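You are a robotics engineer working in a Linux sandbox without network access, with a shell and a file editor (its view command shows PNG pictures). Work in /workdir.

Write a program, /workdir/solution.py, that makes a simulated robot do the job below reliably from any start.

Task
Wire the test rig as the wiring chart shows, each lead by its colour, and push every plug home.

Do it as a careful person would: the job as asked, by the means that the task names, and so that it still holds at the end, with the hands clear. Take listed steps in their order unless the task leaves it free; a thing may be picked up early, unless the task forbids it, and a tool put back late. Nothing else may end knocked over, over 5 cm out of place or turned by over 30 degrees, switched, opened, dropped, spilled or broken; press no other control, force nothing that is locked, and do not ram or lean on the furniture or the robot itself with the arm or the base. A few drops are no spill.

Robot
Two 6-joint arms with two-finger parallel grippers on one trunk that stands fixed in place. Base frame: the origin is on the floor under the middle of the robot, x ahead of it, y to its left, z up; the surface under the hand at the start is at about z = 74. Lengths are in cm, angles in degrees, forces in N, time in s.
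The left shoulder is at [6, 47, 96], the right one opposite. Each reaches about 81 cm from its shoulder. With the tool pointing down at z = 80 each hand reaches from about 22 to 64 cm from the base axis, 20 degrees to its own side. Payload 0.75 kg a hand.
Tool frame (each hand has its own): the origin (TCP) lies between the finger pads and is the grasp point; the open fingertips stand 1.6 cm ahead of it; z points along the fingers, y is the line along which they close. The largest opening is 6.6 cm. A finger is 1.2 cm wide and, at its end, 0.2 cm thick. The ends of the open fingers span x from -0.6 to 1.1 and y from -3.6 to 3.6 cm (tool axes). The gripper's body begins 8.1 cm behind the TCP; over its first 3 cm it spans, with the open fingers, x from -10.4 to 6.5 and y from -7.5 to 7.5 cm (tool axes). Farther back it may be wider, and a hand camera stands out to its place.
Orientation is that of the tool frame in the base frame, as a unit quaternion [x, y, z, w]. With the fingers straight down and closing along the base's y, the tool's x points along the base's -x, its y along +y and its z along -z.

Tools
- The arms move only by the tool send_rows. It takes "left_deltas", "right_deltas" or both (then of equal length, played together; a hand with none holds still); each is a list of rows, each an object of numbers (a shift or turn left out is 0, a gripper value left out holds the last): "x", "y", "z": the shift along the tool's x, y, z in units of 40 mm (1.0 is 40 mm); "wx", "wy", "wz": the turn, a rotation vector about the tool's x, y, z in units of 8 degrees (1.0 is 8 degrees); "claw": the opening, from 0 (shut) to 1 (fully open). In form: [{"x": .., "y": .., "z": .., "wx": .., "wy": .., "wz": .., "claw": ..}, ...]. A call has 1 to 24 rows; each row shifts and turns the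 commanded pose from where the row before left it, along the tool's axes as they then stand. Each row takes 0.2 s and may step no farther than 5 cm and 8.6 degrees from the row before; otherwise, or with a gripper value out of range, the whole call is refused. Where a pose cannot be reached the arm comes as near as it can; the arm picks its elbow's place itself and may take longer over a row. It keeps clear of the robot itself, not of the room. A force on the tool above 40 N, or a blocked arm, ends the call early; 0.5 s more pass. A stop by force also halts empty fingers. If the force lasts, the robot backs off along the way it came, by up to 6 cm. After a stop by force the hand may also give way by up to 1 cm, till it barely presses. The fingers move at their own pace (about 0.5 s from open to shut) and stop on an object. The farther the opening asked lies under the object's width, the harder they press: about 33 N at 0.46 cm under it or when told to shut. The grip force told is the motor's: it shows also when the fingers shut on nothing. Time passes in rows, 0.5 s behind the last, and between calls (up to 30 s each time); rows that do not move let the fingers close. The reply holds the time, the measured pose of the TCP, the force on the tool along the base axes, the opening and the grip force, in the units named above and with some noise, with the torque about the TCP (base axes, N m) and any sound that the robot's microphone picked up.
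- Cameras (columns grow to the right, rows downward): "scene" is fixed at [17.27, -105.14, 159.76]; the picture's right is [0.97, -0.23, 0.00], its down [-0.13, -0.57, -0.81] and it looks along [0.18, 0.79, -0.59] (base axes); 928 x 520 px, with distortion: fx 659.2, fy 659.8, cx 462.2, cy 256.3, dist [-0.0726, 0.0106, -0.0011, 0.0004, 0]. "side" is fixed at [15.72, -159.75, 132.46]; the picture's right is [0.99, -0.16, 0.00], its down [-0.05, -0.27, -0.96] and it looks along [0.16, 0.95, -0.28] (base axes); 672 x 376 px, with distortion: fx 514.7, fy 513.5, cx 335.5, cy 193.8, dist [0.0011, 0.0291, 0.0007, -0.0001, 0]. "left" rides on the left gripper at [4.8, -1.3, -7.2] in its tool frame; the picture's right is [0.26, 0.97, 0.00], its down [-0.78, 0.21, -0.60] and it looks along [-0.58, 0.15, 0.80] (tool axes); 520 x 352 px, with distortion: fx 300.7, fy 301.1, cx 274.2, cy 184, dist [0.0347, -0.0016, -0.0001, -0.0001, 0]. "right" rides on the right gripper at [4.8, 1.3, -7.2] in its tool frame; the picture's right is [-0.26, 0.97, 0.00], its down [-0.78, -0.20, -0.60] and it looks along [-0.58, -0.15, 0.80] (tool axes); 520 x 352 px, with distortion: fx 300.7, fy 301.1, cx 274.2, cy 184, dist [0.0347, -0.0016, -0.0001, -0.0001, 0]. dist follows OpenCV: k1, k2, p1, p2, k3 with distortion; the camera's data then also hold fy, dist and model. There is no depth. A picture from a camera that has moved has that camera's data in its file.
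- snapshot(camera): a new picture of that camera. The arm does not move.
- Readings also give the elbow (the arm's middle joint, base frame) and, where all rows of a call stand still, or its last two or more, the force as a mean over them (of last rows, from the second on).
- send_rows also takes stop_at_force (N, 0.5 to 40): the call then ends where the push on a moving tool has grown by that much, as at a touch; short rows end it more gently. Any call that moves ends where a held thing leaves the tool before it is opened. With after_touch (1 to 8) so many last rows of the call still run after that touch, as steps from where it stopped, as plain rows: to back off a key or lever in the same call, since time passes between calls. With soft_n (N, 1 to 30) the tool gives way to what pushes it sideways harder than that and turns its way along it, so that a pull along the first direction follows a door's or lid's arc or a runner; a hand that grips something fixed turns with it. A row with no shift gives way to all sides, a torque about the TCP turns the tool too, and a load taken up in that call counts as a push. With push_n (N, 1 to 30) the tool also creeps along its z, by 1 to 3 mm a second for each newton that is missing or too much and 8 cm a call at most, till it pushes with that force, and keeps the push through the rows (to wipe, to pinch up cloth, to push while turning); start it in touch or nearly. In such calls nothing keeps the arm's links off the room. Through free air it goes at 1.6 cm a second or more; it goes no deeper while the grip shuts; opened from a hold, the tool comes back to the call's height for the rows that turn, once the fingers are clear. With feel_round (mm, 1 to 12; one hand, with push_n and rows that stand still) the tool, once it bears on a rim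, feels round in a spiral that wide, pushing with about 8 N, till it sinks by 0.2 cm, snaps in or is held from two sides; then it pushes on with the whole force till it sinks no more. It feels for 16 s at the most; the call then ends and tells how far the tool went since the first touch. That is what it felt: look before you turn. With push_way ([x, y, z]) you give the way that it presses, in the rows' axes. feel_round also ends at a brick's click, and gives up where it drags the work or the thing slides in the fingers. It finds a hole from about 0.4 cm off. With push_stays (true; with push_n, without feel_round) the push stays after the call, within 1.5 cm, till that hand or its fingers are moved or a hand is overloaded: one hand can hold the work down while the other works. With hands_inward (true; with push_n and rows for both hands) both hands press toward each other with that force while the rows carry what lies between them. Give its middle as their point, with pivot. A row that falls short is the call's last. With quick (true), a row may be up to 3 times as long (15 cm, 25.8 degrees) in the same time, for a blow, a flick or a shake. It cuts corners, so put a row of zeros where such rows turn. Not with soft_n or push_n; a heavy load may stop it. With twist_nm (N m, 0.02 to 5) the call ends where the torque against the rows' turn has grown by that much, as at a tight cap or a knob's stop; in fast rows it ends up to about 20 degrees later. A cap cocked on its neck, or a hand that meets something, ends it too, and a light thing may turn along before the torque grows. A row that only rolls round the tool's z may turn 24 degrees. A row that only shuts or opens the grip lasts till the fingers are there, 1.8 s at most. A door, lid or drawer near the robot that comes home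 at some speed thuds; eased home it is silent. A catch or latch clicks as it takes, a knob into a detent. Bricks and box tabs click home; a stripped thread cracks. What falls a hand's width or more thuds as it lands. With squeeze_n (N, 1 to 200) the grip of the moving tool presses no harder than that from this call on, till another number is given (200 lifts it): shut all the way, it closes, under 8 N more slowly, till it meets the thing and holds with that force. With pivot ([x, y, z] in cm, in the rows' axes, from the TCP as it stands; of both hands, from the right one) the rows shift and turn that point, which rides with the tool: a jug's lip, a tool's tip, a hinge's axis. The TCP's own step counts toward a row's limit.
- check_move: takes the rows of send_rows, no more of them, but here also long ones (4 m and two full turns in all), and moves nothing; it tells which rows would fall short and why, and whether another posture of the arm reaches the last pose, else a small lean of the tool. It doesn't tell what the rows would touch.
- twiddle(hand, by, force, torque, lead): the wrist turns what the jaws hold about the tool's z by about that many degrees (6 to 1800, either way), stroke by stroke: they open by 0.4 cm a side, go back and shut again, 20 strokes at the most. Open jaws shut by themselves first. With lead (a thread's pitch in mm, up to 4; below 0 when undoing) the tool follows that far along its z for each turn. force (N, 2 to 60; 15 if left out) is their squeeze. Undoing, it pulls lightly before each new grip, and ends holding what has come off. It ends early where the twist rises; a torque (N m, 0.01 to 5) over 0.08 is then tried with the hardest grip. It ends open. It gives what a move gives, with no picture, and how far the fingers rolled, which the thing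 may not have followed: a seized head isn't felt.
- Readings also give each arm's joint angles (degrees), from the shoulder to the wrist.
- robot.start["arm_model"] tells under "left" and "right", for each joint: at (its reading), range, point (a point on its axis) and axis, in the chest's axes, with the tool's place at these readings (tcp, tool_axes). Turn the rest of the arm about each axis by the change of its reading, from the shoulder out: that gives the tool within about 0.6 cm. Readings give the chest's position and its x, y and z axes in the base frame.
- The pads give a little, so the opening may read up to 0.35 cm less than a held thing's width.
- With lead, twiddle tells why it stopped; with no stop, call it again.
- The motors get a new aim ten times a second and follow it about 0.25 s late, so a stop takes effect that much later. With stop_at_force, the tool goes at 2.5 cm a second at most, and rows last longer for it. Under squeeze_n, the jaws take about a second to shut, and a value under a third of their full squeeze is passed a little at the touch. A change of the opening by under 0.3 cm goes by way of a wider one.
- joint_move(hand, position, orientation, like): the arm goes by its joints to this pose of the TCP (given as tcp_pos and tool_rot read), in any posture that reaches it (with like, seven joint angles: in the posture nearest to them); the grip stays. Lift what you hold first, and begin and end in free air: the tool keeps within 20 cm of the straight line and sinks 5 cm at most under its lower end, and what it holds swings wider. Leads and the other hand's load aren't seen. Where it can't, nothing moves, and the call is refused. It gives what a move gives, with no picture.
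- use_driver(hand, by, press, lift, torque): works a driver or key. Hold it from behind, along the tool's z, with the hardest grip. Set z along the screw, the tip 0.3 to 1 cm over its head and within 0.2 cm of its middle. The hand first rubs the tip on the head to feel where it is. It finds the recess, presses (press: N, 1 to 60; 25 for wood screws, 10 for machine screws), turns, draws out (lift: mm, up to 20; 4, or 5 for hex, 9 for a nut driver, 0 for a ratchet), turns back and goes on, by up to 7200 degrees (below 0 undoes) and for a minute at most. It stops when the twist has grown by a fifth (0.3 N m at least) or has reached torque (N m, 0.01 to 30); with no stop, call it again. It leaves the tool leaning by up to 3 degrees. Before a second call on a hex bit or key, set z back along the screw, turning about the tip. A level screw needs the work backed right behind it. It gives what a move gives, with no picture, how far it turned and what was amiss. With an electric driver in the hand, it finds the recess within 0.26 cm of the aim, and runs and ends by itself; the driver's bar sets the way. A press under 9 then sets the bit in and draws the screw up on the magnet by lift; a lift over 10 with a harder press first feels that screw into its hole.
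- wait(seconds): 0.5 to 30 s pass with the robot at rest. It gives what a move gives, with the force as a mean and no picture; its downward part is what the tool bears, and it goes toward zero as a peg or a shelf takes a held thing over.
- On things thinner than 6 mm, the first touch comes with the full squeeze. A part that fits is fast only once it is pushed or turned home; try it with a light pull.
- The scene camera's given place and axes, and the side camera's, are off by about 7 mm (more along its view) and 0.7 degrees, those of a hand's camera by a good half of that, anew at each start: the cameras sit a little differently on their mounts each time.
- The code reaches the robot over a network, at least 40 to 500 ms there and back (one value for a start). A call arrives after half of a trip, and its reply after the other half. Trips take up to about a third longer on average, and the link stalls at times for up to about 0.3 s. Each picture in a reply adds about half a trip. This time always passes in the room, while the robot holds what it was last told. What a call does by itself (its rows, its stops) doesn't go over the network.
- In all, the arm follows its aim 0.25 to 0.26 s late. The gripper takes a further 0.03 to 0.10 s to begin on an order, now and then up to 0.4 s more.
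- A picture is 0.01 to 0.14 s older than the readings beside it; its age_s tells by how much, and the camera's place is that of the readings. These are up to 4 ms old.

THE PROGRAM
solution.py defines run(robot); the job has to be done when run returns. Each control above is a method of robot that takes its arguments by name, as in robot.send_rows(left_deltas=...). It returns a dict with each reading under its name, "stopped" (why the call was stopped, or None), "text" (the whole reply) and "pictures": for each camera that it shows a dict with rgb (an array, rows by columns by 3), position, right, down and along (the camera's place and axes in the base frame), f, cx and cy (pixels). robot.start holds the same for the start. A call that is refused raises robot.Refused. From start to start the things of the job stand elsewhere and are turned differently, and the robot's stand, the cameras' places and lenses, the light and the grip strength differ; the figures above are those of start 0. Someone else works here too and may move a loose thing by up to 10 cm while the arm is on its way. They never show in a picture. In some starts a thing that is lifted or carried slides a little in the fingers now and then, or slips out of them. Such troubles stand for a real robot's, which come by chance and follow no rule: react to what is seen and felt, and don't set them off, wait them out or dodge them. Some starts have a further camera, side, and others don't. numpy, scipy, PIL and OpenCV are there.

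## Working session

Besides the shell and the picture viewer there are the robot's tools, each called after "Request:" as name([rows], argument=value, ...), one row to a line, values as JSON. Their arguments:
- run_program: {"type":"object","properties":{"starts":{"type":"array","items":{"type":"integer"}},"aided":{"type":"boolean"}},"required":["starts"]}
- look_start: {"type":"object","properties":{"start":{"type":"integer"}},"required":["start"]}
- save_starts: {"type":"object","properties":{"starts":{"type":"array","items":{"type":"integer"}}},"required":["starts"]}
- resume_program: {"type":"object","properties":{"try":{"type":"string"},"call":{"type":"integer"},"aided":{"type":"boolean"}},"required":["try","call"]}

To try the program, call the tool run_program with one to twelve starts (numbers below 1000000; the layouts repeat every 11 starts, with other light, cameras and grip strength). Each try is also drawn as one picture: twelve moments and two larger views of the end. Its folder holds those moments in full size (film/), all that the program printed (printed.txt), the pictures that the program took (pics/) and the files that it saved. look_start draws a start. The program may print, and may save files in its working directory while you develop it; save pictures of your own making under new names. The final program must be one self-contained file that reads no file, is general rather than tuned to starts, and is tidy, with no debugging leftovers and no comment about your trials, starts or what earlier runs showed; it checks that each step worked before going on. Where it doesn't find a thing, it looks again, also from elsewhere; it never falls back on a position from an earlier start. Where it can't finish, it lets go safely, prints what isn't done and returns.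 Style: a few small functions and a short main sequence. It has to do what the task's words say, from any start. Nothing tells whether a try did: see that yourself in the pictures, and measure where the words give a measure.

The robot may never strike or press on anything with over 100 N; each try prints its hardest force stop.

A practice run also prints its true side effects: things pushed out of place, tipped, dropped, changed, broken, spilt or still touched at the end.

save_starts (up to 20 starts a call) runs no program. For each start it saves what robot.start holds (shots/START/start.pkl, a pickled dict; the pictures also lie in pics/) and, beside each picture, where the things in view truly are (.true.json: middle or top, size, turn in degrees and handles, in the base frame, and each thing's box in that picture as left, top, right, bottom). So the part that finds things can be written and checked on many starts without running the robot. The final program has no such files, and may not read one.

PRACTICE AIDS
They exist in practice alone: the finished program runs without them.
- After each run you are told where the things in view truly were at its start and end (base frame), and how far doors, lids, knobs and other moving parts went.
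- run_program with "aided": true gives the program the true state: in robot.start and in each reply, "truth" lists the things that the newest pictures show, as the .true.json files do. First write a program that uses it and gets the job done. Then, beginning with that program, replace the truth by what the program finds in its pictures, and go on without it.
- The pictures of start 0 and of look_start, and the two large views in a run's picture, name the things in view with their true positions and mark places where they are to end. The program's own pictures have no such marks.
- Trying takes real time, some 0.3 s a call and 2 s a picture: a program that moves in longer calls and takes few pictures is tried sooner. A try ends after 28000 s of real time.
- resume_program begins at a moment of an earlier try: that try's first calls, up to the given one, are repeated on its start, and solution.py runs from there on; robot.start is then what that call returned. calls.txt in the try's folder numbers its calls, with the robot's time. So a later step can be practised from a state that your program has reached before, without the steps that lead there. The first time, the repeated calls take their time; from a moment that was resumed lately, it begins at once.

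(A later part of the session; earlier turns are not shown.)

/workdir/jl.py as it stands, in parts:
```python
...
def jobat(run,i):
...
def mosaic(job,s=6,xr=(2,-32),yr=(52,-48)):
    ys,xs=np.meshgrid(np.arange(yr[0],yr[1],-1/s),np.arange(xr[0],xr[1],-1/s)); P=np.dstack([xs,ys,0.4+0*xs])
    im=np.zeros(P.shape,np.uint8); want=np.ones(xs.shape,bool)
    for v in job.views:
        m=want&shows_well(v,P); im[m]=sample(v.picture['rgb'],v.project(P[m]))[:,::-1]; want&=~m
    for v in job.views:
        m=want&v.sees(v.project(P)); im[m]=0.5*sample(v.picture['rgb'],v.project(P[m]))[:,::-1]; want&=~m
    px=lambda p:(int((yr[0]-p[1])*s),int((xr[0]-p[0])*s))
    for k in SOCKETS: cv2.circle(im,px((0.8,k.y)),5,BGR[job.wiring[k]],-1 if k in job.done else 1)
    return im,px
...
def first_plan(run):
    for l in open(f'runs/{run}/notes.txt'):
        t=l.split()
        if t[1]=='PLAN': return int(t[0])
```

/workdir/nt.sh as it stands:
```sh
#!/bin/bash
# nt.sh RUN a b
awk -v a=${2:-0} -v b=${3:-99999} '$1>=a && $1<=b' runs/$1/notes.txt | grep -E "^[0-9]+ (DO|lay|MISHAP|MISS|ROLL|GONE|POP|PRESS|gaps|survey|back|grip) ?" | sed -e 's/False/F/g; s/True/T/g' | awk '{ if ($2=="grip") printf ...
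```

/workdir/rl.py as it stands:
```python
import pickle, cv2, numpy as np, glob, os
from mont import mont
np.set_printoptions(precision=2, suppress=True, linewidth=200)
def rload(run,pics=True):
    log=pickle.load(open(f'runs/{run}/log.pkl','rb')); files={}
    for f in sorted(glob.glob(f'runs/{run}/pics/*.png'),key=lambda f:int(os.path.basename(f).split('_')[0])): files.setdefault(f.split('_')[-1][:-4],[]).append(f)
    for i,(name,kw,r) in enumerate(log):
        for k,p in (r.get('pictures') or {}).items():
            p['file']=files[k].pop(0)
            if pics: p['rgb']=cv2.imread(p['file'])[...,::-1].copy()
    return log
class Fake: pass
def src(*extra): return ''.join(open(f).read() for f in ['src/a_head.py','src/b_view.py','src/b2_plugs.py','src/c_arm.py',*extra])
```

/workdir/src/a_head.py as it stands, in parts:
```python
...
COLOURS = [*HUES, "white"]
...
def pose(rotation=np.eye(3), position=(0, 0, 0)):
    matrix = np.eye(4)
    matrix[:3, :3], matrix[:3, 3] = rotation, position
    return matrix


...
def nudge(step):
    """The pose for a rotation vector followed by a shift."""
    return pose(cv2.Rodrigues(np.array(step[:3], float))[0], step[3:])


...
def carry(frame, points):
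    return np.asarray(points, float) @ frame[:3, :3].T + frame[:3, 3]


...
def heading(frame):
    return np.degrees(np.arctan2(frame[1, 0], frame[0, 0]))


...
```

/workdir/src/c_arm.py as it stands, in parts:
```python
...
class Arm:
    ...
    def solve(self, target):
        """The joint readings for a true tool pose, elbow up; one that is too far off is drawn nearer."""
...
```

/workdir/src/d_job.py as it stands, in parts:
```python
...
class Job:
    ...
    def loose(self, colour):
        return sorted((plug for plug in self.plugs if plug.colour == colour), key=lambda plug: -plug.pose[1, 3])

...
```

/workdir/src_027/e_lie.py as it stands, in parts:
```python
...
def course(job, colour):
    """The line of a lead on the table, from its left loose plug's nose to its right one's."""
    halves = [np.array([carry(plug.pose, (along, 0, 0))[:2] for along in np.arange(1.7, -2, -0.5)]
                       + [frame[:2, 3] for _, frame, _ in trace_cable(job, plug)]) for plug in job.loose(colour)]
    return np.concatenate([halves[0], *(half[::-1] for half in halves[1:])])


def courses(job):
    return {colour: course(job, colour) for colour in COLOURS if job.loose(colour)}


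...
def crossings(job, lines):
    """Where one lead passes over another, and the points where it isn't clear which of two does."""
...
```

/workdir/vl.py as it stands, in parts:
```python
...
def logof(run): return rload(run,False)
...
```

```bash
cd /workdir; cat devscr.py; W=2500 python od.py 027 103
```

```text
# ---- dev: lay the leads anew before the job, to practise on other layouts
def _scramble(job):
    global plans
    rng = np.random.default_rng(int(job.arms[0].robot.start["pictures"]["scene"]["rgb"].astype(np.int64).sum()))
    survey(job, posts(job))
    mids = {c: np.mean([p.pose[1, 3] for p in job.loose(c)]) for c in COLOURS if len(job.loose(c)) == 2}
    moves, taken = [], []
    for n, colour in enumerate(rng.permutation(list(mids))[:5]):
        colour = str(colour)
        for _ in range(200):
            y = mids[colour] + rng.uniform(2, 12) * rng.choice((-1, 1))
            centre = shift(rng.uniform(-16, -4), y) @ turn("z", rng.uniform(-35, 35))
            places = [centre @ shift(y=side) for side in (3.1, -3.1)]
            near = min(abs(y - m) for c, m in mids.items() if c != colour)
            if (-44 < y < 47 and near < rng.uniform(3, 12) and all(p[0, 3] < -3.5 for p in places)
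                    and all(distance(p, q) > 3 for p in places for q in taken + [o.pose for o in job.plugs if o.colour != colour])):
                break
        taken += places
        times = np.sort(n + rng.uniform(0, 3, 2))
        moves += [(t, colour, end, places[end]) for t, end in zip(times, (0, 1) if y > mids[colour] else (1, 0))]
        mids[colour] = y
    usual = plans
    for _, colour, end, place in sorted(moves, key=lambda m: m[0]):
        def plans(job):
            ends = job.loose(colour)
            if len(ends) == 2:
                yield plan_laying(job, ends[end], Goal([place], ends[1 - end].pose, STRETCH))
        for _ in range(2):
            if len(job.loose(colour)) < 2:
                carefully(job, search)
            plan = best_plan(job)
            if plan and np.hypot(*(plan.plug.pose - place)[:2, 3]) > 3.5:
                note("SCR", colour, end, place[:2, 3])
                carefully(job, attempt, plan)
    plans = usual
    job.plugs, job.fresh, job.setbacks, job.last_seen, job.stale, job.layerings = [], [], Counter(), {}, set(), []
    job.table[:] = 0.2; job.errand = job.focus = None; del _LOOKS[:]
    note("SCRAMBLED", max(a.reply["time_s"] for a in job.arms))
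_wire_up = wire_up
def wire_up(job):
    global TIME_LIMIT
    if not hasattr(job, "scrambled"):
        job.scrambled = True
        _scramble(job)
        TIME_LIMIT = max(a.reply["time_s"] for a in job.arms) + 1750
    _wire_up(job)
103 [2031s] (from 210, 338s) 244:gr(-2,-44)CL 258:gr(-5,-39)CL 281:re(-10,38)CL 295:re(-13,33)CL 317:or(-15,16)L 348:bl(-12,16)CL 365:bl(-9,15)CL 393:bl(-9,7)FL 422:bl(-8,8)CL 436:bl(-13,3)CL 466:or(-19,14)+ 491:gr(-8,-47)CL 507:gr(-7,-42)CL 521:gr(-7,-50)CL 537:gr(-8,-54)CL 554:bl(-9,18)CL 568:bl(-6,23)CL 582:bl(-7,19)CL 596:bl(-7,23)CL 610:bl(-7,19)CL 624:bl(-7,23)CL 638:bl(-7,19)CL 655:gr(-7,-47)CL 671:gr(-8,-43)CL 685:gr(-7,-50)CL 701:gr(-8,-55)CL 718:bl(-7,23)CL 735:ye(-12,-16)+ 765:ye(-13,-6)+ 795:wh(-14,-14)c5CL 811:wh(-17,-18)CL 826:wh(-7,-18)CL 840:wh(-15,-16)CL 856:wh(-6,-23)CL 872:pu(-7,-9)CL 887:wh(-6,-19)CL 904:pu(-6,-7)+ 930:pu(-7,-11)+ 954:gr(-7,-48)CL 970:gr(-8,-43)CL 984:gr(-7,-50)CL 1000:gr(-8,-54)CL 1017:bl(-6,19)CL 1031:bl(-14,13)CL 1045:bl(-7,18)CL 1061:bl(-6,26)CL 1076:bl(-6,19)CL 1090:bl(-9,17)CL 1106:bl(-6,25)CL 1123:gr(-7,-47)CL 1139:gr(-8,-43)CL 1153:gr(-7,-49)CL 1169:gr(-8,-55)CL 1186:bl(-6,19)CL 1200:bl(-7,23)+ 1224:bl(-9,16)+ 1250:wh(-11,-17)L
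```

```bash
cd /workdir; grep -E " (order|over|survey) " runs/027_start103/notes.txt | awk '$1>200 && $1<900' | cut -c1-260 | head -70
```

```text
210 survey  missing 14
210 over  unclear 0
239 survey or(-14,16,-19) or(-14,13,-56) re(-10,38,-27) re(-13,33,-28) bl(-8,12,-34) bl(-8,17,4) wh(-17,-10,27)? pu(-5,-6,-18) pu(-5,-10,-18) gr(-3,-38,9) gr(-2,-44,8) ye(-12,-6,-17) ye(-12,-16,-31) missing 2
239 survey or(-14,16,-19) or(-14,13,-56) re(-10,38,-27) re(-13,33,-28) bl(-8,12,-34) bl(-8,17,4) wh(-17,-10,27)? pu(-5,-6,-18) pu(-5,-10,-18) gr(-3,-38,9) gr(-2,-44,8) ye(-12,-6,-17) ye(-12,-16,-31) missing 2
239 over or>bl@-26,21 or>bl@-26,21 ye>pu@-18,-6 wh>ye@-30,-18 unclear 0
239 order 13.06 gr(-38/-44>-42/-48) re(38/33>52/46) or bl re wh ye pu gr
242 over or>bl@-26,21 or>bl@-26,21 ye>pu@-18,-6 wh>ye@-30,-18 unclear 0
242 order 12.56 gr(-38/-44>-42/-48) re(38/33>52/46) or bl wh ye pu gr re
276 survey or(-14,16,-19) or(-14,13,-56) re(-10,38,-27) re(-13,33,-28) bl(-8,12,-34) bl(-8,17,4) wh(-17,-10,27)? pu(-5,-6,-18) pu(-5,-10,-18) gr(-7,-42,-3) gr(-8,-48,-11) ye(-12,-16,-31) ye(-12,-6,-17) missing 2
276 over or>bl@-26,21 or>bl@-26,21 ye>pu@-18,-6 wh>ye@-29,-18 unclear 0
276 order 10.91 re(38/33>52/46) or bl wh ye pu gr re
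279 over or>bl@-26,21 or>bl@-26,21 ye>pu@-18,-6 wh>ye@-29,-18 unclear 0
279 order 10.41 re(38/33>52/46) or bl wh ye pu gr re
313 survey or(-14,16,-13) or(-14,12,-45)? re(-7,46,2) re(-8,52,14) bl(-8,12,-34) bl(-8,17,1)? wh(-17,-10,27)? pu(-5,-6,-18) pu(-5,-10,-18) gr(-7,-42,-3) gr(-8,-48,-11) ye(-12,-16,-31) ye(-12,-6,-17) missing 2
313 over or>bl@-16,16 or>bl@-16,16 or>bl@-16,16 ye>pu@-18,-6 wh>ye@-29,-18 unclear 0
313 order 8.38 or bl wh ye pu gr re
315 over ye>pu@-18,-6 wh>ye@-29,-18 unclear 0
315 order 7.88 or bl wh ye pu re gr
344 survey or(-15,14,-45) or(-16,22,-1) re(-8,52,15) re(-7,46,1) bl(-9,17,-3) bl(-12,16,-55) wh(-17,-10,27)? pu(-5,-6,-17) pu(-5,-10,-18) gr(-7,-42,-3) gr(-8,-48,-11) ye(-12,-6,-17) ye(-12,-16,-31) missing 2
344 over bl>or@-19,22 or>bl@-29,23 bl>or@-26,17 or>bl@-21,18 ye>pu@-17,-6 wh>ye@-30,-18 unclear 0
346 over bl>or@-17,22 bl>or@-18,22 ye>pu@-17,-6 wh>ye@-30,-18 unclear 0
346 order 10.49 bl(17/16>8/2) or bl wh ye pu gr re
379 survey or(-20,8,9) re(-8,52,15) re(-7,46,1) bl(-9,7,8) bl(-12,3,0)? wh(-17,-10,27)? pu(-5,-6,-17) pu(-5,-10,-18) gr(-7,-42,-3) gr(-8,-48,-11) ye(-12,-16,-28) ye(-12,-6,-17) missing 4
381 survey or(-20,8,9) re(-8,52,15) re(-7,46,1) bl(-9,7,1) bl(-12,3,1) wh(-17,-10,27)? pu(-5,-6,-17) pu(-5,-10,-18) gr(-7,-42,-3) gr(-8,-48,-11) ye(-12,-6,-17) ye(-12,-16,-28) missing 4
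388 survey or(-20,8,9) re(-8,52,15) re(-7,46,1) bl(-12,3,1) bl(-10,8,-7)? wh(-17,-10,26)? pu(-5,-6,-17) pu(-5,-10,-18) gr(-7,-42,-3) gr(-8,-48,-11) ye(-12,-16,-31) ye(-12,-6,-19) missing 4
388 over bl>or@-21,8 or>bl@-29,8 ye>pu@-18,-6 wh>ye@-29,-19 unclear 0
391 over bl>or@-22,8 or>bl@-29,8 ye>pu@-18,-6 wh>ye@-29,-19 unclear 0
417 survey or(-20,8,8) or(-32,9,115)? re(-8,52,15) re(-7,46,1) bl(-12,3,4) bl(-8,8,-4)? wh(-17,-10,23) pu(-5,-10,-18) pu(-5,-6,-16) gr(-7,-42,-3) gr(-8,-48,-11) ye(-12,-16,-31) ye(-12,-6,-20) missing 2
417 over or>bl@-31,7 bl>or@-31,4 or>bl@-28,8 bl>or@-21,8 ye>pu@-18,-6 wh>ye@-29,-18 unclear 0
420 over bl>or@-22,8 ye>pu@-18,-6 wh>ye@-29,-18 unclear 1
420 order 11.99 bl(8/3>20/14) or bl wh ye pu gr re
461 survey or(-19,14,-38) or(-32,9,115)? re(-7,46,2) re(-8,52,15) bl(-10,13,15) bl(-11,18,3) wh(-17,-10,26)? pu(-5,-10,-18) pu(-5,-6,-17) gr(-7,-42,-3) gr(-8,-48,-11) ye(-12,-16,-31) ye(-12,-6,-19) missing 2
461 over or>bl@-22,16 ye>pu@-18,-6 wh>ye@-29,-19 unclear 0
461 order 8.58 or bl wh ye pu gr re
464 over or>bl@-22,16 ye>pu@-18,-6 wh>ye@-29,-19 unclear 0
464 order 8.08 or bl wh ye pu gr re
486 over ye>pu@-18,-6 wh>ye@-29,-19 unclear 0
486 order 6.48 or bl wh ye pu gr re
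486 order 11.63 gr(-42/-48>-50/-55) or bl wh ye pu re gr
489 over ye>pu@-18,-6 wh>ye@-29,-19 unclear 0
489 order 6.98 or bl wh ye pu gr re
489 order 11.13 gr(-42/-48>-50/-55) or bl wh ye pu re gr
519 over ye>pu@-18,-6 wh>ye@-29,-19 unclear 0
519 order 7.13 or bl wh ye pu re gr
519 order 11.68 gr(-50/-55>-42/-48) or bl wh ye pu gr re
549 over ye>pu@-18,-6 wh>ye@-29,-19 unclear 0
549 order 6.98 or bl wh ye pu re gr
549 order 12.31 bl(18/13>23/18) or bl wh ye pu gr re
552 over ye>pu@-18,-6 wh>ye@-29,-19 unclear 0
552 order 6.98 or bl wh ye pu gr re
552 order 10.73 bl(18/14>23/14) or bl wh ye pu re gr
566 over ye>pu@-18,-6 wh>ye@-29,-19 unclear 0
566 order 7.08 or bl wh ye pu gr re
566 order 10.98 bl(23/15>19/15) or bl wh ye pu re gr
580 over ye>pu@-18,-6 wh>ye@-29,-19 unclear 0
580 order 7.00 or bl wh ye pu gr re
580 order 11.41 bl(19/15>23/15) or bl wh ye pu re gr
594 over ye>pu@-18,-6 wh>ye@-29,-19 unclear 0
594 order 7.08 or bl wh ye pu gr re
594 order 11.68 bl(23/15>19/15) or bl wh ye pu re gr
608 over ye>pu@-18,-6 wh>ye@-29,-19 unclear 0
608 order 7.00 or bl wh ye pu re gr
608 order 12.10 bl(19/14>23/14) or bl wh re ye pu gr
622 over ye>pu@-18,-6 wh>ye@-29,-19 unclear 0
622 order 7.08 or bl wh ye pu re gr
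622 order 12.38 bl(23/14>19/14) or bl wh ye pu re gr
636 over ye>pu@-18,-6 wh>ye@-29,-19 unclear 0
636 order 7.00 or bl wh ye pu re gr
636 order 12.85 bl(19/14>23/14) or bl wh re ye pu gr
650 over ye>pu@-18,-6 wh>ye@-29,-19 unclear 0
```

```bash
cd /workdir; W=2500 python od.py 027 109; grep -E "MISHAP|SCRAMBLED" runs/027_start109/notes.txt | cut -c1-250; cat runs/027_start109/printed.txt | cut -c1-250 | tail -20; cat ll.py
```

```text
109 [2166s] (from 242, 412s) 282:or(-16,21)FL 308:or(-22,35)CL 326:or(-15,29)c14CL 340:or(-18,28)CL 356:or(-18,37)CL 387:gr(-15,-29)CL 404:gr(-13,-24)CL 430:ye(-13,-20)+ 457:ye(-15,-15)+ 493:wh(-8,-8)L 524:wh(-13,1)+ 553:wh(-6,-10)+ 584:pu(-27,26)L 606:pu(-21,22)L 637:pu(-22,-3)+ 668:bl(-16,20)C! 680:bl(-16,19)CL POP GONE 719:gr(-7,-42)mmmmmmmmL 880:gr(-10,-47)+ ? 908:gr(-6,-20)LR 923:gr(-11,-7)+ 957:bl(-4,37)CL 983:pu(-19,43)CL 1000:pu(-13,3)CL 1029:pu(-5,38)FL ? ? 1068:pu(-15,25)C! 1080:pu(-15,25)CLR 1095:pu(-13,20)CL 1111:pu(-9,43)CL ? ? ? 1149:pu(-6,34)L 1189:bl(-11,40)CL 1205:bl(-10,18)CLR! ?
222 MISHAP the fingers shut on nothing
242 SCRAMBLED 412.30
672 MISHAP a finger came down on something
1072 MISHAP a finger came down on something
1216 MISHAP stopped in row 2 (left hand): the arm was blocked (hand on something outside); the commanded pose is now the measured one
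Trouble: the fingers shut on nothing
Trouble: a finger came down on something
The plug has come out of FORCE socket 1
Trouble: a finger came down on something
Trouble: stopped in row 2 (left hand): the arm was blocked (hand on something outside); the commanded pose is now the measured one
Trouble with the left hand: stopped in row 4 (left hand): the arm was blocked (forearm on something outside); the commanded pose is now the measured one
Not wired: SUPPLY socket 1
Not wired: SUPPLY socket 2
Not wired: SCANNER socket 1
Not wired: SCANNER socket 2
Not wired: CONTROLLER socket 1
Not wired: CONTROLLER socket 2
Not wired: CONTROLLER socket 4
Not wired: FORCE socket 1
import sys
from rl import *
log=rload(sys.argv[1],False); a,b=map(int,sys.argv[2:4])
for i in range(a,b+1):
    n,kw,r=log[i]
    if n=='snapshot': print(i,'snap',kw['camera']); continue
    if 'refused' in r: print(i,r); continue
    s='left' if 'left_deltas' in kw else 'right'
    rows=kw[s+'_deltas']
    print(i,s[0],len(rows),'t%.0f'%r['time_s'],r[s+'_tcp_pos'],'F',r[s+'_force'],'w',r[s+'_gripper_width'],'claw' if 'claw' in rows[0] else '', r['text'].partition('heard')[2][:30].split('\n')[0], (r['stopped'] or '')[:60])
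```

View /workdir/runs/027_start109/film.png

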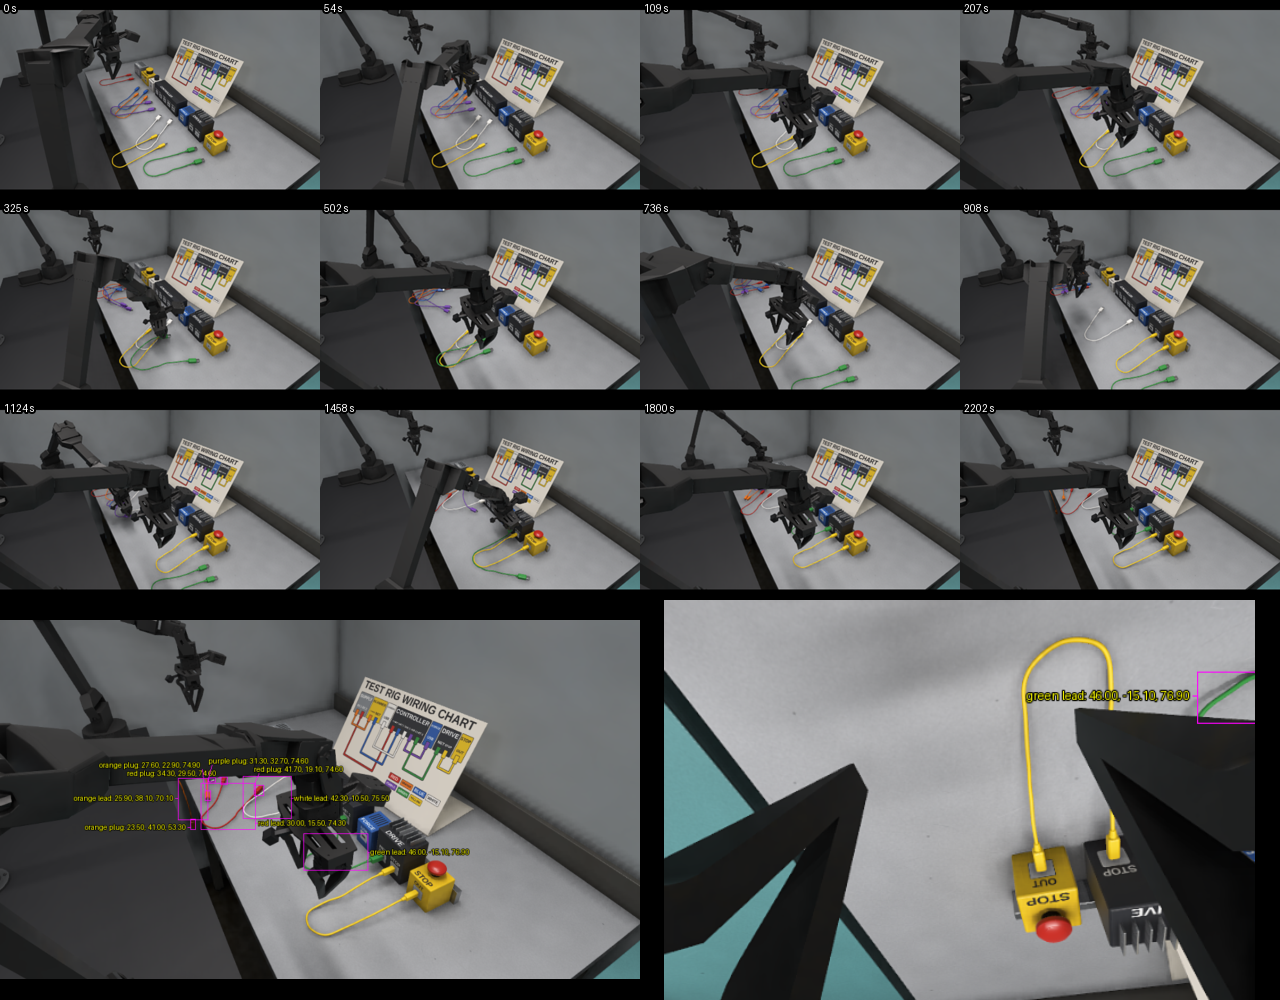

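```bash
cd /workdir; python ll.py 027_start109 1205 1226 | cut -c1-200; ./nt.sh 027_start109 1200 1230 | cut -c1-250; grep -E "^(12[01][0-9]) " runs/027_start109/notes.txt | cut -c1-200 | head -20; cat t30.py; python t30.py 3 7 55,-5 109:280,306,385,582,666,955
```

```text
1205 snap left
1206 l 2 t2135 [45.26, 19.12, 80.21] F [-5.4, 3.7, 1.2] w 2.68 claw  
1207 l 4 t2137 [45.0, 19.31, 78.41] F [1.9, 0.1, 3.2] w 2.68   
1208 l 3 t2138 [45.28, 19.31, 77.1] F [-5.3, 3.5, 2.5] w 2.68   
1209 l 4 t2140 [44.99, 19.33, 75.99] F [1.1, -0.9, 4.5] w 2.68   
1210 l 1 t2141 [44.97, 19.34, 75.92] F [1.2, 0.3, 4.8] w 1.28 claw  
1211 l 6 t2143 [43.05, 22.03, 76.98] F [5.9, -3.8, -4.4] w 1.28   
1212 l 22 t2148 [47.7, 46.23, 78.58] F [-4.6, 1.0, 2.7] w 1.27   
1213 l 10 t2151 [46.59, 46.2, 75.63] F [-4.3, -4.0, 4.2] w 1.27   
1214 l 1 t2152 [46.87, 46.15, 75.87] F [-2.3, -3.5, 8.7] w 2.6 claw  
1215 l 3 t2154 [45.69, 45.74, 76.13] F [4.3, -6.2, -12.3] w 2.67   
1216 l 4 t2155 [46.44, 45.62, 77.58] F [1.7, -1.9, 5.7] w 6.51 claw  stopped in row 2 (left hand): the arm was blocked (hand on s
1217 l 1 t2156 [46.42, 45.6, 77.56] F [3.7, 0.4, 4.3] w 6.51 claw  
1218 l 3 t2157 [45.34, 45.32, 77.88] F [4.0, -4.1, -10.6] w 6.57   
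1219 l 4 t2158 [44.27, 45.28, 79.59] F [-4.3, -2.6, 3.5] w 6.57 claw  stopped in row 4 (left hand): the arm was blocked (forearm o
1220 snap left
1221 l 13 t2163 [30.03, 18.53, 90.41] F [-4.3, 4.2, -1.2] w 6.57 claw  
1222 snap left
1223 l 6 t2166 [41.32, 26.8, 92.01] F [-5.4, 3.0, -0.1] w 6.57 claw  
1224 snap left
1225 l 7 t2169 [28.63, 38.9, 92.66] F [5.7, -2.8, -0.3] w 6.57 claw  
1226 snap left

1205 DO left (-0.40 16 F) T T 1.50 blue [-9.55 18.    0.71] -53.20 -1.79 (CLEAR [-7.  45.5]) g1.28 back
1211 lay [-11.57  20.66] -53.16 [-7.  45.5] 0.00
1212 ROLL 1.27 -55 [T, T, F, F]
1216 MISHAP stopped in row 2 (left hand): the arm was blocked (hand on something outside); the commanded pose is now the measured 
1222 survey or(-28,21,-102) re(-14,17,39) re(-21,27,66)? bl(-23,37,-95) bl(-10,50,60) pu(-24,31,-92) pu(-20,1,-90)? missing 2
1224 survey or(-28,21,-102) re(-14,18,39) re(-21,27,66)? bl(-10,50,60) bl(-23,37,-95) pu(-24,31,-92) pu(-20,1,-90)? missing 2
1201 PLAN 39 blue SCANNER socket 2 [-9. 13.] t 2125 504
1205 depth 0.60 [-2.14 -1.85  3.93  0.35  0.02  0.02]
1205 DO left (-0.40 16 False) True True 1.50 blue [-9.55 18.    0.71] -53.20 -1.79 (CLEAR [-7.  45.5])
1209 down [-0.08  0.03 -0.06] [ 1.1 -0.9  4.5]
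1210 grip 1.28 1.60 [1.2 0.3 4.8] 0.00
1210 back
1211 lay [-11.57  20.66] -53.16 [-7.  45.5] 0.00
1212 ROLL 1.27 -55 [True, True, False, False]
1216 MISHAP stopped in row 2 (left hand): the arm was blocked (hand on something outside); the commanded pose is now the measured one
"""python t30.py cols scale y0,y1 START:i,j : mosaic + layers + traces"""
from jl import *
import sys,glob
cols=int(sys.argv[1]); s=int(sys.argv[2]); y0,y1=map(float,sys.argv[3].split(',')); ims=[]
for a in sys.argv[4:]:
    run,ii=a.split(':'); run=run if '_' in run else sorted(glob.glob(f'runs/*_start{run}'))[-1][5:]
    for i in map(int,ii.split(',')):
        job=jobat(run,i); im,px=mosaic(job,s,(2,-34),(y1,y0))
        ys,xs=np.meshgrid(np.arange(y1,y0,-1/s),np.arange(2,-34,-1/s)); L=job.colours_at(np.dstack([xs,ys]))
        lay=np.clip(np.einsum('cij,ck->ijk',L,np.array([BGR[c] for c in COLOURS],float)),0,255).astype(np.uint8).copy()
        lines={c:course(job,c) for c in COLOURS if job.loose(c)}; passes,unc=crossings(job,lines)
        for c,l in lines.items():
            for p in l: cv2.circle(im,px(p),1,(0,0,0),-1)
            for e in passes:
                if e.upper==c: cv2.circle(im,px(l[e.indices[c]]),6,BGR[c],2)
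        for p in unc: cv2.drawMarker(im,px(p),(0,0,255),cv2.MARKER_SQUARE,14,1)
        cv2.putText(im,f'{run.split("start")[1]}:{i}',(3,im.shape[0]-6),0,0.55,(0,255,255),2); ims+=[im,lay]
mont(ims,'v/a.png',cols,1)Traceback (most recent call last):
  File "/workdir/t30.py", line 8, in <module>
    job=jobat(run,i); im,px=mosaic(job,s,(2,-34),(y1,y0))
                            ~~~~~~^^^^^^^^^^^^^^^^^^^^^^^
  File "/workdir/jl.py", line 33, in mosaic
    for k in SOCKETS: cv2.circle(im,px((0.8,k.y)),5,BGR[job.wiring[k]],-1 if k in job.done else 1)
                      ~~~~~~~~~~^^^^^^^^^^^^^^^^^^^^^^^^^^^^^^^^^^^^^^^^^^^^^^^^^^^^^^^^^^^^^^^^^^
cv2.error: OpenCV(4.12.0) :-1: error: (-5:Bad argument) in function 'circle'
> Overload resolution failed:
>  - Layout of the output array img is incompatible with cv::Mat
>  - Expected Ptr<cv::UMat> for argument 'img'
```

View /workdir/v/a.png

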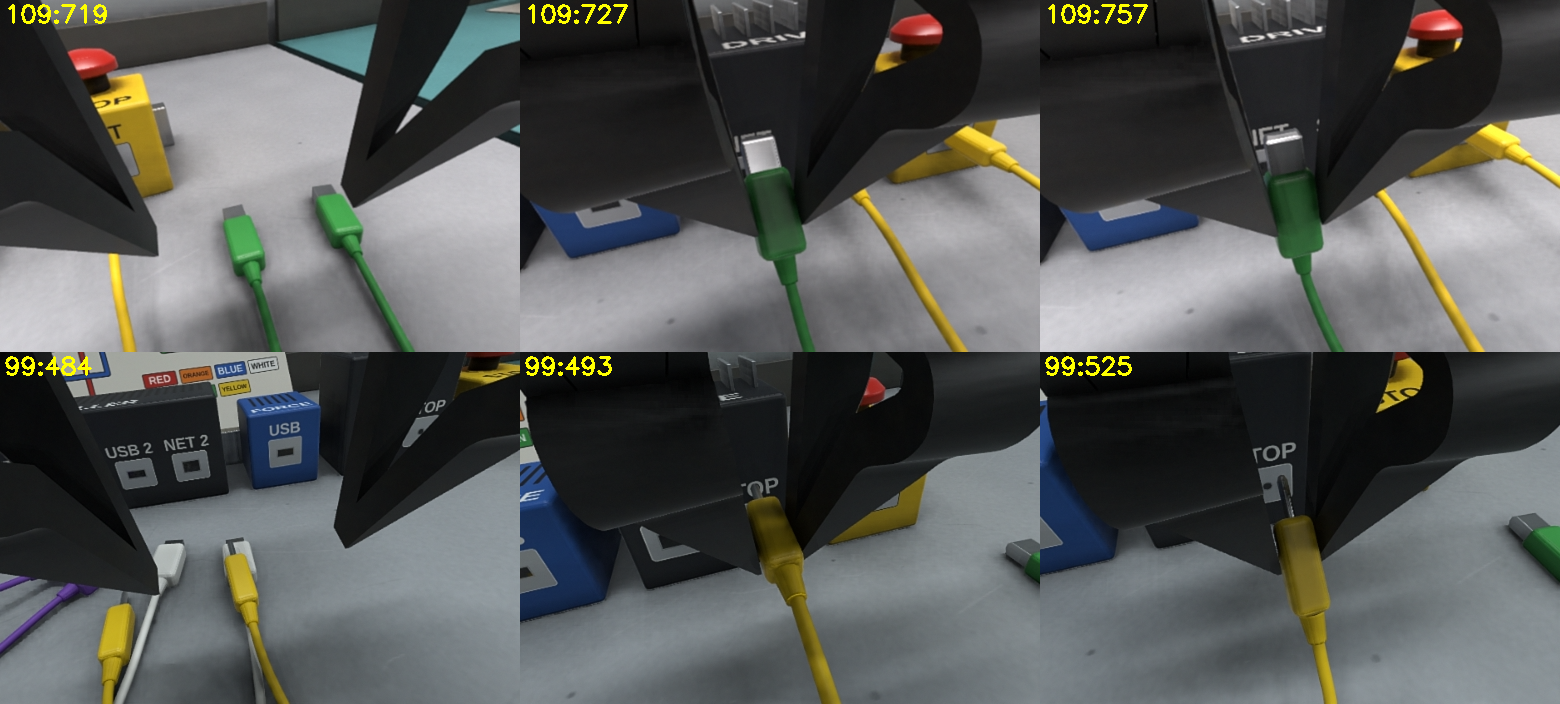

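```bash
cd /workdir; sed -i 's/im=np.zeros(P.shape,np.uint8)/im=np.zeros(P.shape,np.uint8,order="C")/' jl.py; cat > t40.py <<'E'
from jl import *
log=logof('027_start109')
job=jobat('027_start109',1220); arm=job.arms[0]
print('rig',(arm.rig_guess@nudge(arm.calibration[12:]))[:3,3])
for i in range(1212,1220):
    r=log[i][2]; T=pose(Rotation.from_quat(r['left_tool_rot']).as_matrix(),r['left_tcp_pos'])
    w=carry(T,np.linalg.solve(arm.rest_pose,np.r_[arm.pivots[4],1])[:3])
    print(i,T[:3,3],'z',T[:3,2],'wrist',w,'elbow',r['left_elbow'],r['left_joint angles'])
print(np.linalg.solve(arm.rest_pose,np.r_[arm.pivots[4],1]))
# farthest y of wrist / elbow over all successful calls
import glob
best=[]
for d in sorted(glob.glob('runs/02[5-7]_start*')):
    L=rload(d[5:],False); m=(0,)
    for i,(n,kw,r) in enumerate(L):
        if 'left_tool_rot' in r:
            T=pose(Rotation.from_quat(r['left_tool_rot']).as_matrix(),r['left_tcp_pos']); w=carry(T,(0,0,-21.5))
            m=max(m,(round(w[1],1),round(w[0],1),round(w[2],1),i))
    best.append((m,d))
for b in sorted(best)[-8:]: print(b)
E
python t40.py; python t30.py 4 7 -5,55 109:280,306,385,582,666,955
```

```text
rig [54.44  0.73 74.14]
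1212 [47.7  46.23 78.58] z [ 0.3   0.02 -0.95] wrist [41.71 45.9  97.64] elbow [23.31, 46.32, 121.27] [1.8, 23.1, 0.0, 118.9, -4.1, 20.6, -2.7]
1213 [46.59 46.2  75.63] z [ 0.18 -0.78 -0.6 ] wrist [42.92 61.78 87.59] elbow [29.43, 55.88, 113.73] [-21.8, 43.5, 0.0, 106.9, 63.2, 62.5, -70.8]
1214 [46.87 46.15 75.87] z [ 0.19 -0.78 -0.59] wrist [43.05 61.83 87.65] elbow [29.43, 55.88, 113.73] [-21.8, 43.4, 0.0, 106.7, 63.8, 62.9, -70.2]
1215 [45.69 45.74 76.13] z [ 0.14 -0.8  -0.59] wrist [43.   61.72 87.83] elbow [28.98, 56.14, 113.92] [-21.7, 43.2, 0.0, 106.9, 60.9, 65.1, -69.5]
1216 [46.44 45.62 77.58] z [ 0.16 -0.8  -0.57] wrist [43.34 61.71 89.02] elbow [28.63, 55.77, 114.37] [-21.5, 41.5, 0.0, 106.7, 61.9, 65.9, -69.0]
1217 [46.42 45.6  77.56] z [ 0.15 -0.8  -0.57] wrist [43.34 61.67 89.02] elbow [28.58, 56.05, 114.45] [-21.5, 41.5, 0.0, 106.7, 61.8, 65.9, -69.3]
1218 [45.34 45.32 77.88] z [ 0.09 -0.82 -0.57] wrist [43.47 61.64 89.26] elbow [28.63, 55.9, 114.59] [-21.3, 41.2, 0.0, 106.6, 58.7, 68.2, -67.7]
1219 [44.27 45.28 79.59] z [ 0.09 -0.82 -0.57] wrist [42.4  61.62 90.94] elbow [27.23, 55.44, 115.86] [-21.8, 37.5, 0.0, 109.7, 58.3, 68.8, -67.5]
[ -0.01   0.01 -19.98   1.  ]
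((np.float64(57.3), np.float64(42.8), np.float64(96.9), 60), 'runs/025_start61')
((np.float64(57.4), np.float64(34.3), np.float64(102.2), 272), 'runs/026_start70')
((np.float64(57.5), np.float64(36.4), np.float64(99.4), 290), 'runs/027_start103')
((np.float64(57.5), np.float64(38.3), np.float64(99.4), 388), 'runs/027_start107')
((np.float64(57.7), np.float64(38.2), np.float64(99.4), 89), 'runs/025_start63')
((np.float64(57.8), np.float64(36.5), np.float64(96.9), 219), 'runs/027_start102')
((np.float64(57.8), np.float64(37.3), np.float64(99.4), 92), 'runs/026_start74')
((np.float64(63.0), np.float64(42.8), np.float64(88.6), 1214), 'runs/027_start109')
```

View /workdir/v/a.png

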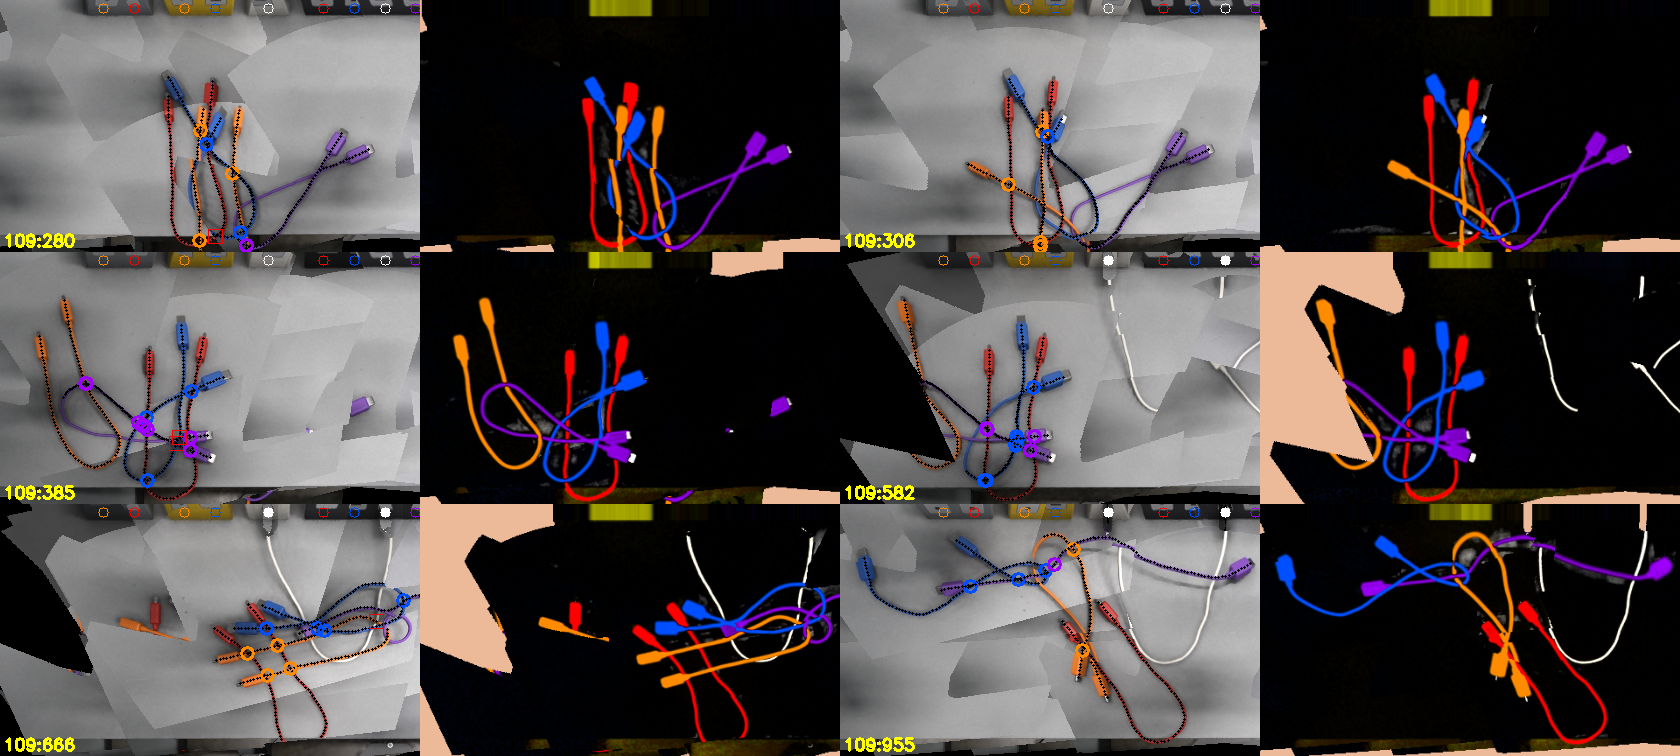

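```bash
cd /workdir; cat > t41.py <<'E'
from jl import *
import glob,re
for s in range(66,77):
    run=f'026_start{s}'; i=first_plan(run); job=jobat(run,i); out=[]
    for c in COLOURS:
        ps=job.loose(c)
        if len(ps)==2:
            l=course(job,c); m=(ps[0].pose[:2,3]+ps[1].pose[:2,3])/2; h=np.mean([heading(p.pose) for p in ps])
            cen=m-9*np.array([np.cos(np.radians(h)),np.sin(np.radians(h))])
            out.append((cen[1],'%s %.0f,%.0f %+.0f'%(c[:2],*cen,h)))
    passes,_=crossings(job,courses(job))
    print(s%11,' | '.join(t for _,t in sorted(out,reverse=True)),' X',len(passes))
E
python t41.py
```

```text
0 re -16,38 +1 | bl -26,18 +23 | or -17,15 -12 | pu -13,5 -22 | wh -18,-8 -13 | ye -12,-15 -26 | gr -16,-40 -2  X 1
1 re -19,37 +6 | or -15,16 -8 | bl -23,16 +4 | pu -19,-1 +17 | wh -18,-8 -20 | ye -20,-28 +25 | gr -17,-40 -1  X 4
2 re -15,40 +8 | bl -11,31 -12 | or -21,14 +5 | pu -12,2 +4 | wh -14,-11 +4 | ye -16,-27 +30 | gr -23,-35 -10  X 4
3 re -14,31 +32 | bl -18,25 -8 | or -13,5 +22 | pu -20,2 -17 | wh -12,-12 +5 | ye -19,-25 +26 | gr -13,-30 -33  X 6
4 re -19,40 -28 | bl -17,19 +29 | or -21,17 -34 | pu -13,-4 -14 | ye -12,-15 -33 | wh -21,-15 +16 | gr -12,-43 +11  X 2
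5 re -20,40 +6 | or -19,13 -36 | bl -13,13 +7 | pu -13,2 -1 | wh -17,-8 -16 | ye -19,-17 -26 | gr -16,-37 -18  X 4
6 re -18,44 -23 | bl -16,21 +12 | or -21,11 +14 | pu -12,4 -26 | wh -18,-9 -27 | ye -23,-24 +4 | gr -13,-28 +4  X 2
7 re -12,41 -18 | bl -13,25 +7 | or -18,9 +32 | pu -12,1 -1 | wh -20,-14 +17 | ye -16,-19 -22 | gr -11,-41 +8  X 4
8 re -20,44 -29 | bl -12,33 -13 | or -13,16 -10 | pu -14,1 +6 | wh -16,-6 -27 | ye -14,-28 +14 | gr -19,-40 +9  X 2
9 re -18,32 +26 | bl -17,21 +9 | or -19,6 -11 | pu -12,3 -14 | wh -21,-12 +21 | ye -13,-20 -36 | gr -22,-38 +22  X 3
10 re -15,39 -6 | bl -13,13 +35 | or -16,8 +33 | pu -16,4 -10 | wh -14,-16 +32 | ye -24,-23 +5 | gr -15,-34 -10  X 6
```

```bash
cd /workdir; ls *.py *.sh | tr '\n' ' '; grep -l -i resum *.py | head; cat build.py devnote.py ed1.py; tail -5 runs/027_start99/calls.txt; ls runs | cut -d_ -f1 | uniq -c | tr '\n' ' '
```

```text
ba.py base.py build.py cal1.py cal2.py cal3.py cal4.py devnote.py devrec.py devrec_add.py devscr.py dv.py e1.py e2.py e3.py e4.py ed1.py fin.py final.py fing.py fing2.py fr.py hh.py jl.py ll.py mc.py mk.sh mks.sh mm.py mont.py mx.py nt.sh od.py p1.py pl1.py replay.py rigfit.py rl.py sc.py sg.py sm.py sol_020.py solution.py sq.py t1.py t10.py t11.py t12.py t13.py t14.py t15.py t16.py t17.py t18.py t19.py t2.py t20.py t21.py t22.py t23.py t24.py t25.py t26.py t27.py t28.py t29.py t3.py t30.py t31.py t32.py t33.py t34.py t35.py t36.py t37.py t38.py t39.py t3b.py t4.py t40.py t41.py t42.py t43.py t44.py t45.py t46.py t47.py t48.py t5.py t6.py t7.py t8.py t9.py t_ch.py t_chart.py t_cmd.py t_crop.py t_dims.py t_k2.py t_kp.py t_plug.py t_q.py t_reg.py t_side.py top.py vl.py x1.py x2.py x20.py x3.py x4.py x5.py x6.py x7.py x8.py xc.py import sys
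mods=['src/a_head.py','src/b_view.py','src/b2_plugs.py','src/c_arm.py']+sys.argv[1:]
open('solution.py','w').write(''.join(open(m).read() for m in mods))

import time

NOTES=[]
def note(*a,quiet=False):
    def f(x):
        if isinstance(x,(float,np.floating)): return '%.2f'%x
        if isinstance(x,tuple): return '('+' '.join(map(f,x))+')'
        return str(x)
    if not quiet:
        n=len(REC.log)-1 if 'REC' in globals() else 0
        with open('notes.txt','a') as o: print(n,*map(f,a),file=o)
def extra(r):
    t=' | '.join(l for l in r['text'].split('\n') if not l.startswith(('time_s','left','right','chest','stopped')))
    return t.replace('the left tool went since the first touch','went').replace('the right tool went since the first touch','went')+' | '+str(r['stopped']).split('): ')[-1].split(';')[0]
import re
def sub(f,a,b):
    t=open(f).read(); assert t.count(a)==1,(f,a,t.count(a)); open(f,'w').write(t.replace(a,b))
1431 2088.5 s snapshot
1432 2092.1 s send_rows
1433 2094.3 s send_rows
1434 2094.3 s snapshot
1435 2096.8 s send_rows
      1 002      11 003       5 004       1 005       1 006       1 007       1 008       1 009       1 010       1 011       1 012       1 013       1 014       4 015       3 016       4 017       4 018       3 019      11 020       1 021      11 022      11 023      11 024      11 025      12 026      12 027 
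```

```bash
cd /workdir; W=2500 python od.py 027 99 101 108 105; ./nt.sh 027_start99 900 1100 | cut -c1-220 | head -30
```

```text
99 [2088s] (from 214, 318s) 248:or(-8,13)FL 278:bl(-7,21)FL 309:bl(-7,25)CL 339:bl(-7,11)FL 376:gr(-7,-43)CL 392:gr(-7,-37)CL 415:re(-14,50)CL 429:re(-14,43)CL 451:bl(-15,37)CL 484:ye(-12,-11)mmmmmmmmL 650:ye(-6,-33)c3L 689:ye(-14,-4)+ 714:ye(-13,-39)+ 755:pu(-8,-3)c3CL 771:pu(-13,-3)CL 789:pu(-9,2)CL 821:or(-10,23)+ 849:bl(-20,13)CL 866:bl(-7,13)CL 881:or(-5,15)+ 922:bl(-13,10)! 959:bl(-7,6)m+ 1003:wh(-9,-7)+ 1031:wh(-10,-10)+ 1061:re(-6,46)+ 1086:re(-8,51)+ 1112:pu(-7,-17)+ 1137:pu(-10,-18)+ 1161:gr(-7,-42)+ 1186:gr(-8,-47)+
101 [1342s] (from 198, 334s) 235:gr(-15,-41)CL 249:gr(-13,-33)CL 273:ye(-10,-14)! 285:ye(-10,-14)+ 312:ye(-11,-9)+ 352:pu(-14,2)CL 367:pu(-16,1)CL 385:pu(-14,7)CL 419:or(-13,20)+ 445:or(-11,13)+ 484:bl(-10,20)+ 509:bl(-5,27)+ 544:wh(-13,-3)+ 573:wh(-8,-10)+ 603:re(-13,42)+ 628:re(-15,42)c15L GONE POP 667:re(-14,40)+ 692:pu(-7,-17)+ 717:pu(-8,-22)+ 742:gr(-7,-42)+ 767:gr(-7,-46)+ ? ? 827:re(-1,32)c17L 844:re(-6,32)+ PRESS PRESS
105 [1728s] (from 231, 373s) 264:gr(-11,-24)CL 281:gr(-11,-21)CL 306:ye(-13,-17)CL 323:ye(-14,-12)CL 338:ye(-14,-17)CL 368:pu(-6,-7)CL 384:pu(-8,-4)CL 415:bl(-15,11)CL 429:bl(-15,17)CL 462:re(-4,37)CL 478:re(-7,33)CL 500:or(-13,16)+ 526:or(-11,11)m+ 568:bl(-7,3)+ 594:bl(-8,-0)+ 626:wh(-8,-10)+ 654:wh(-11,-14)m+ 692:pu(-7,-22)L 724:pu(-7,-27)+ 749:pu(-8,-9)+ ? ? ? 792:re(-7,46)+ 816:re(-8,51)+ 844:ye(-7,-34)+ 873:ye(-5,-40)+ 903:gr(-12,-47)L 933:gr(-7,-21)c3L 956:gr(-12,-23)+ ? ? ? ? 1054:gr(-15,-48)c14L 1076:gr(-14,-44)c17L 1097:gr(-13,-44)c11L 1144:gr(-13,-31)+ PRESS PRESS
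108 [1988s] (from 228, 418s) 263:pu(-12,5)FL 292:pu(-14,11)FL 320:re(-13,35)CL 336:re(-12,27)CL 362:bl(-8,28)CL 378:bl(-5,34)CL 404:or(-10,8)+ 428:or(-11,2)+ 475:pu(-6,-1)m+ 510:pu(-9,4)+ 544:bl(-6,23)+ 568:bl(-8,18)+ 593:gr(-9,-32)CL 611:gr(-9,-24)CL ? 639:wh(-12,-15)c14L 665:wh(-15,-13)L 695:wh(-14,-8)m+ 727:wh(-12,-20)L 742:wh(-9,-10)+ 773:ye(-6,-28)+ 798:ye(-3,-23)+ 829:re(-8,41)+ 852:re(-12,46)c17L GONE POP 892:re(-13,44)c13L 909:or(-2,35)c16L POP GONE 947:or(-2,31)c9L 962:or(-9,33)! 973:gr(-7,-42)+ 997:gr(-9,-46)+ 1023:or(-9,33)c11L 1042:or(-15,33)c9L 1058:or(-17,32)+ 1081:or(-12,37)+ 1104:re(-24,43)+

917 survey re(-6,46,5) re(-8,51,9) bl(-13,10,-122) bl(-10,10,-64) wh(-9,-7,-6) wh(-10,-11,-2) pu(-10,-19,27)? pu(-6,-17,-14)? gr(-
922 DO left (-0.40 21 F) T T 0.00 blue [-13.21   9.67   1.06] -119.11 8.20 4.40 g1.47
941 MISHAP stopped in row 1 (left hand): the force on the tool passed its limit at 40 N (the readings are from after the stop); th
947 survey re(-6,46,5) re(-8,51,9) bl(-6,6,-64) wh(-9,-7,-5) wh(-10,-11,0)? pu(-10,-19,27)? pu(-6,-17,-14)? gr(-7,-42,-5) gr(-7,-4
949 survey re(-6,46,5) re(-8,51,9) bl(-6,6,-64) bl(-1,4,152) wh(-9,-7,-5) wh(-10,-11,0)? pu(-10,-19,27)? pu(-6,-17,-14)? gr(-7,-42
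954 survey re(-6,46,5) re(-8,51,9) bl(-6,6,-59) bl(-1,4,152) wh(-9,-7,-8) wh(-10,-11,0) pu(-10,-19,27)? pu(-6,-17,-14)? gr(-7,-42,
959 DO left (-0.40 21 F) T T 1.20 blue [-6.65  5.65  0.69] -66.43 -0.11 24.25 g1.50 back
975 MISS (0 0) [ 0.03 -0.02 -0.01] 6 [ 0.01 -0.11  0.01] 8 [ 0.03 -0.13 -0.05]
993 survey re(-6,46,5) re(-8,51,9) wh(-10,-11,0) wh(-9,-7,-5) pu(-10,-19,27)? pu(-6,-17,-14)? gr(-7,-42,-5) gr(-7,-48,-13) missing
995 survey re(-6,46,5) re(-8,51,9) wh(-9,-7,-8) wh(-10,-11,-1) pu(-10,-19,27)? pu(-6,-17,-14)? gr(-7,-42,-5) gr(-7,-48,-13) missin
998 survey re(-6,46,5) re(-8,51,9) wh(-9,-7,-8) wh(-10,-11,0) pu(-10,-19,27)? pu(-6,-17,-14)? gr(-7,-42,-5) gr(-7,-48,-13) missing
1003 DO left (-0.40 31 F) T T 0.00 white [-8.62 -6.91  0.57] -6.20 0.91 16.70 g1.69
1031 DO left (-0.40 35 F) T T 0.00 white [-9.79 -9.53  0.86] -53.23 5.32 0.00 g1.71
1056 survey re(-6,46,5) re(-8,51,9) pu(-7,-17,-9) pu(-10,-19,26)? gr(-7,-42,-5) gr(-7,-48,-13) missing 1
1061 DO left (-0.40 17 F) T T 0.00 red [-6.39 46.09  0.65] 5.48 0.10 35.76 g1.19
1086 DO left (-0.40 21 F) T T 0.00 red [-7.88 51.18  0.65] 35.67 0.08 8.80 g1.18
```

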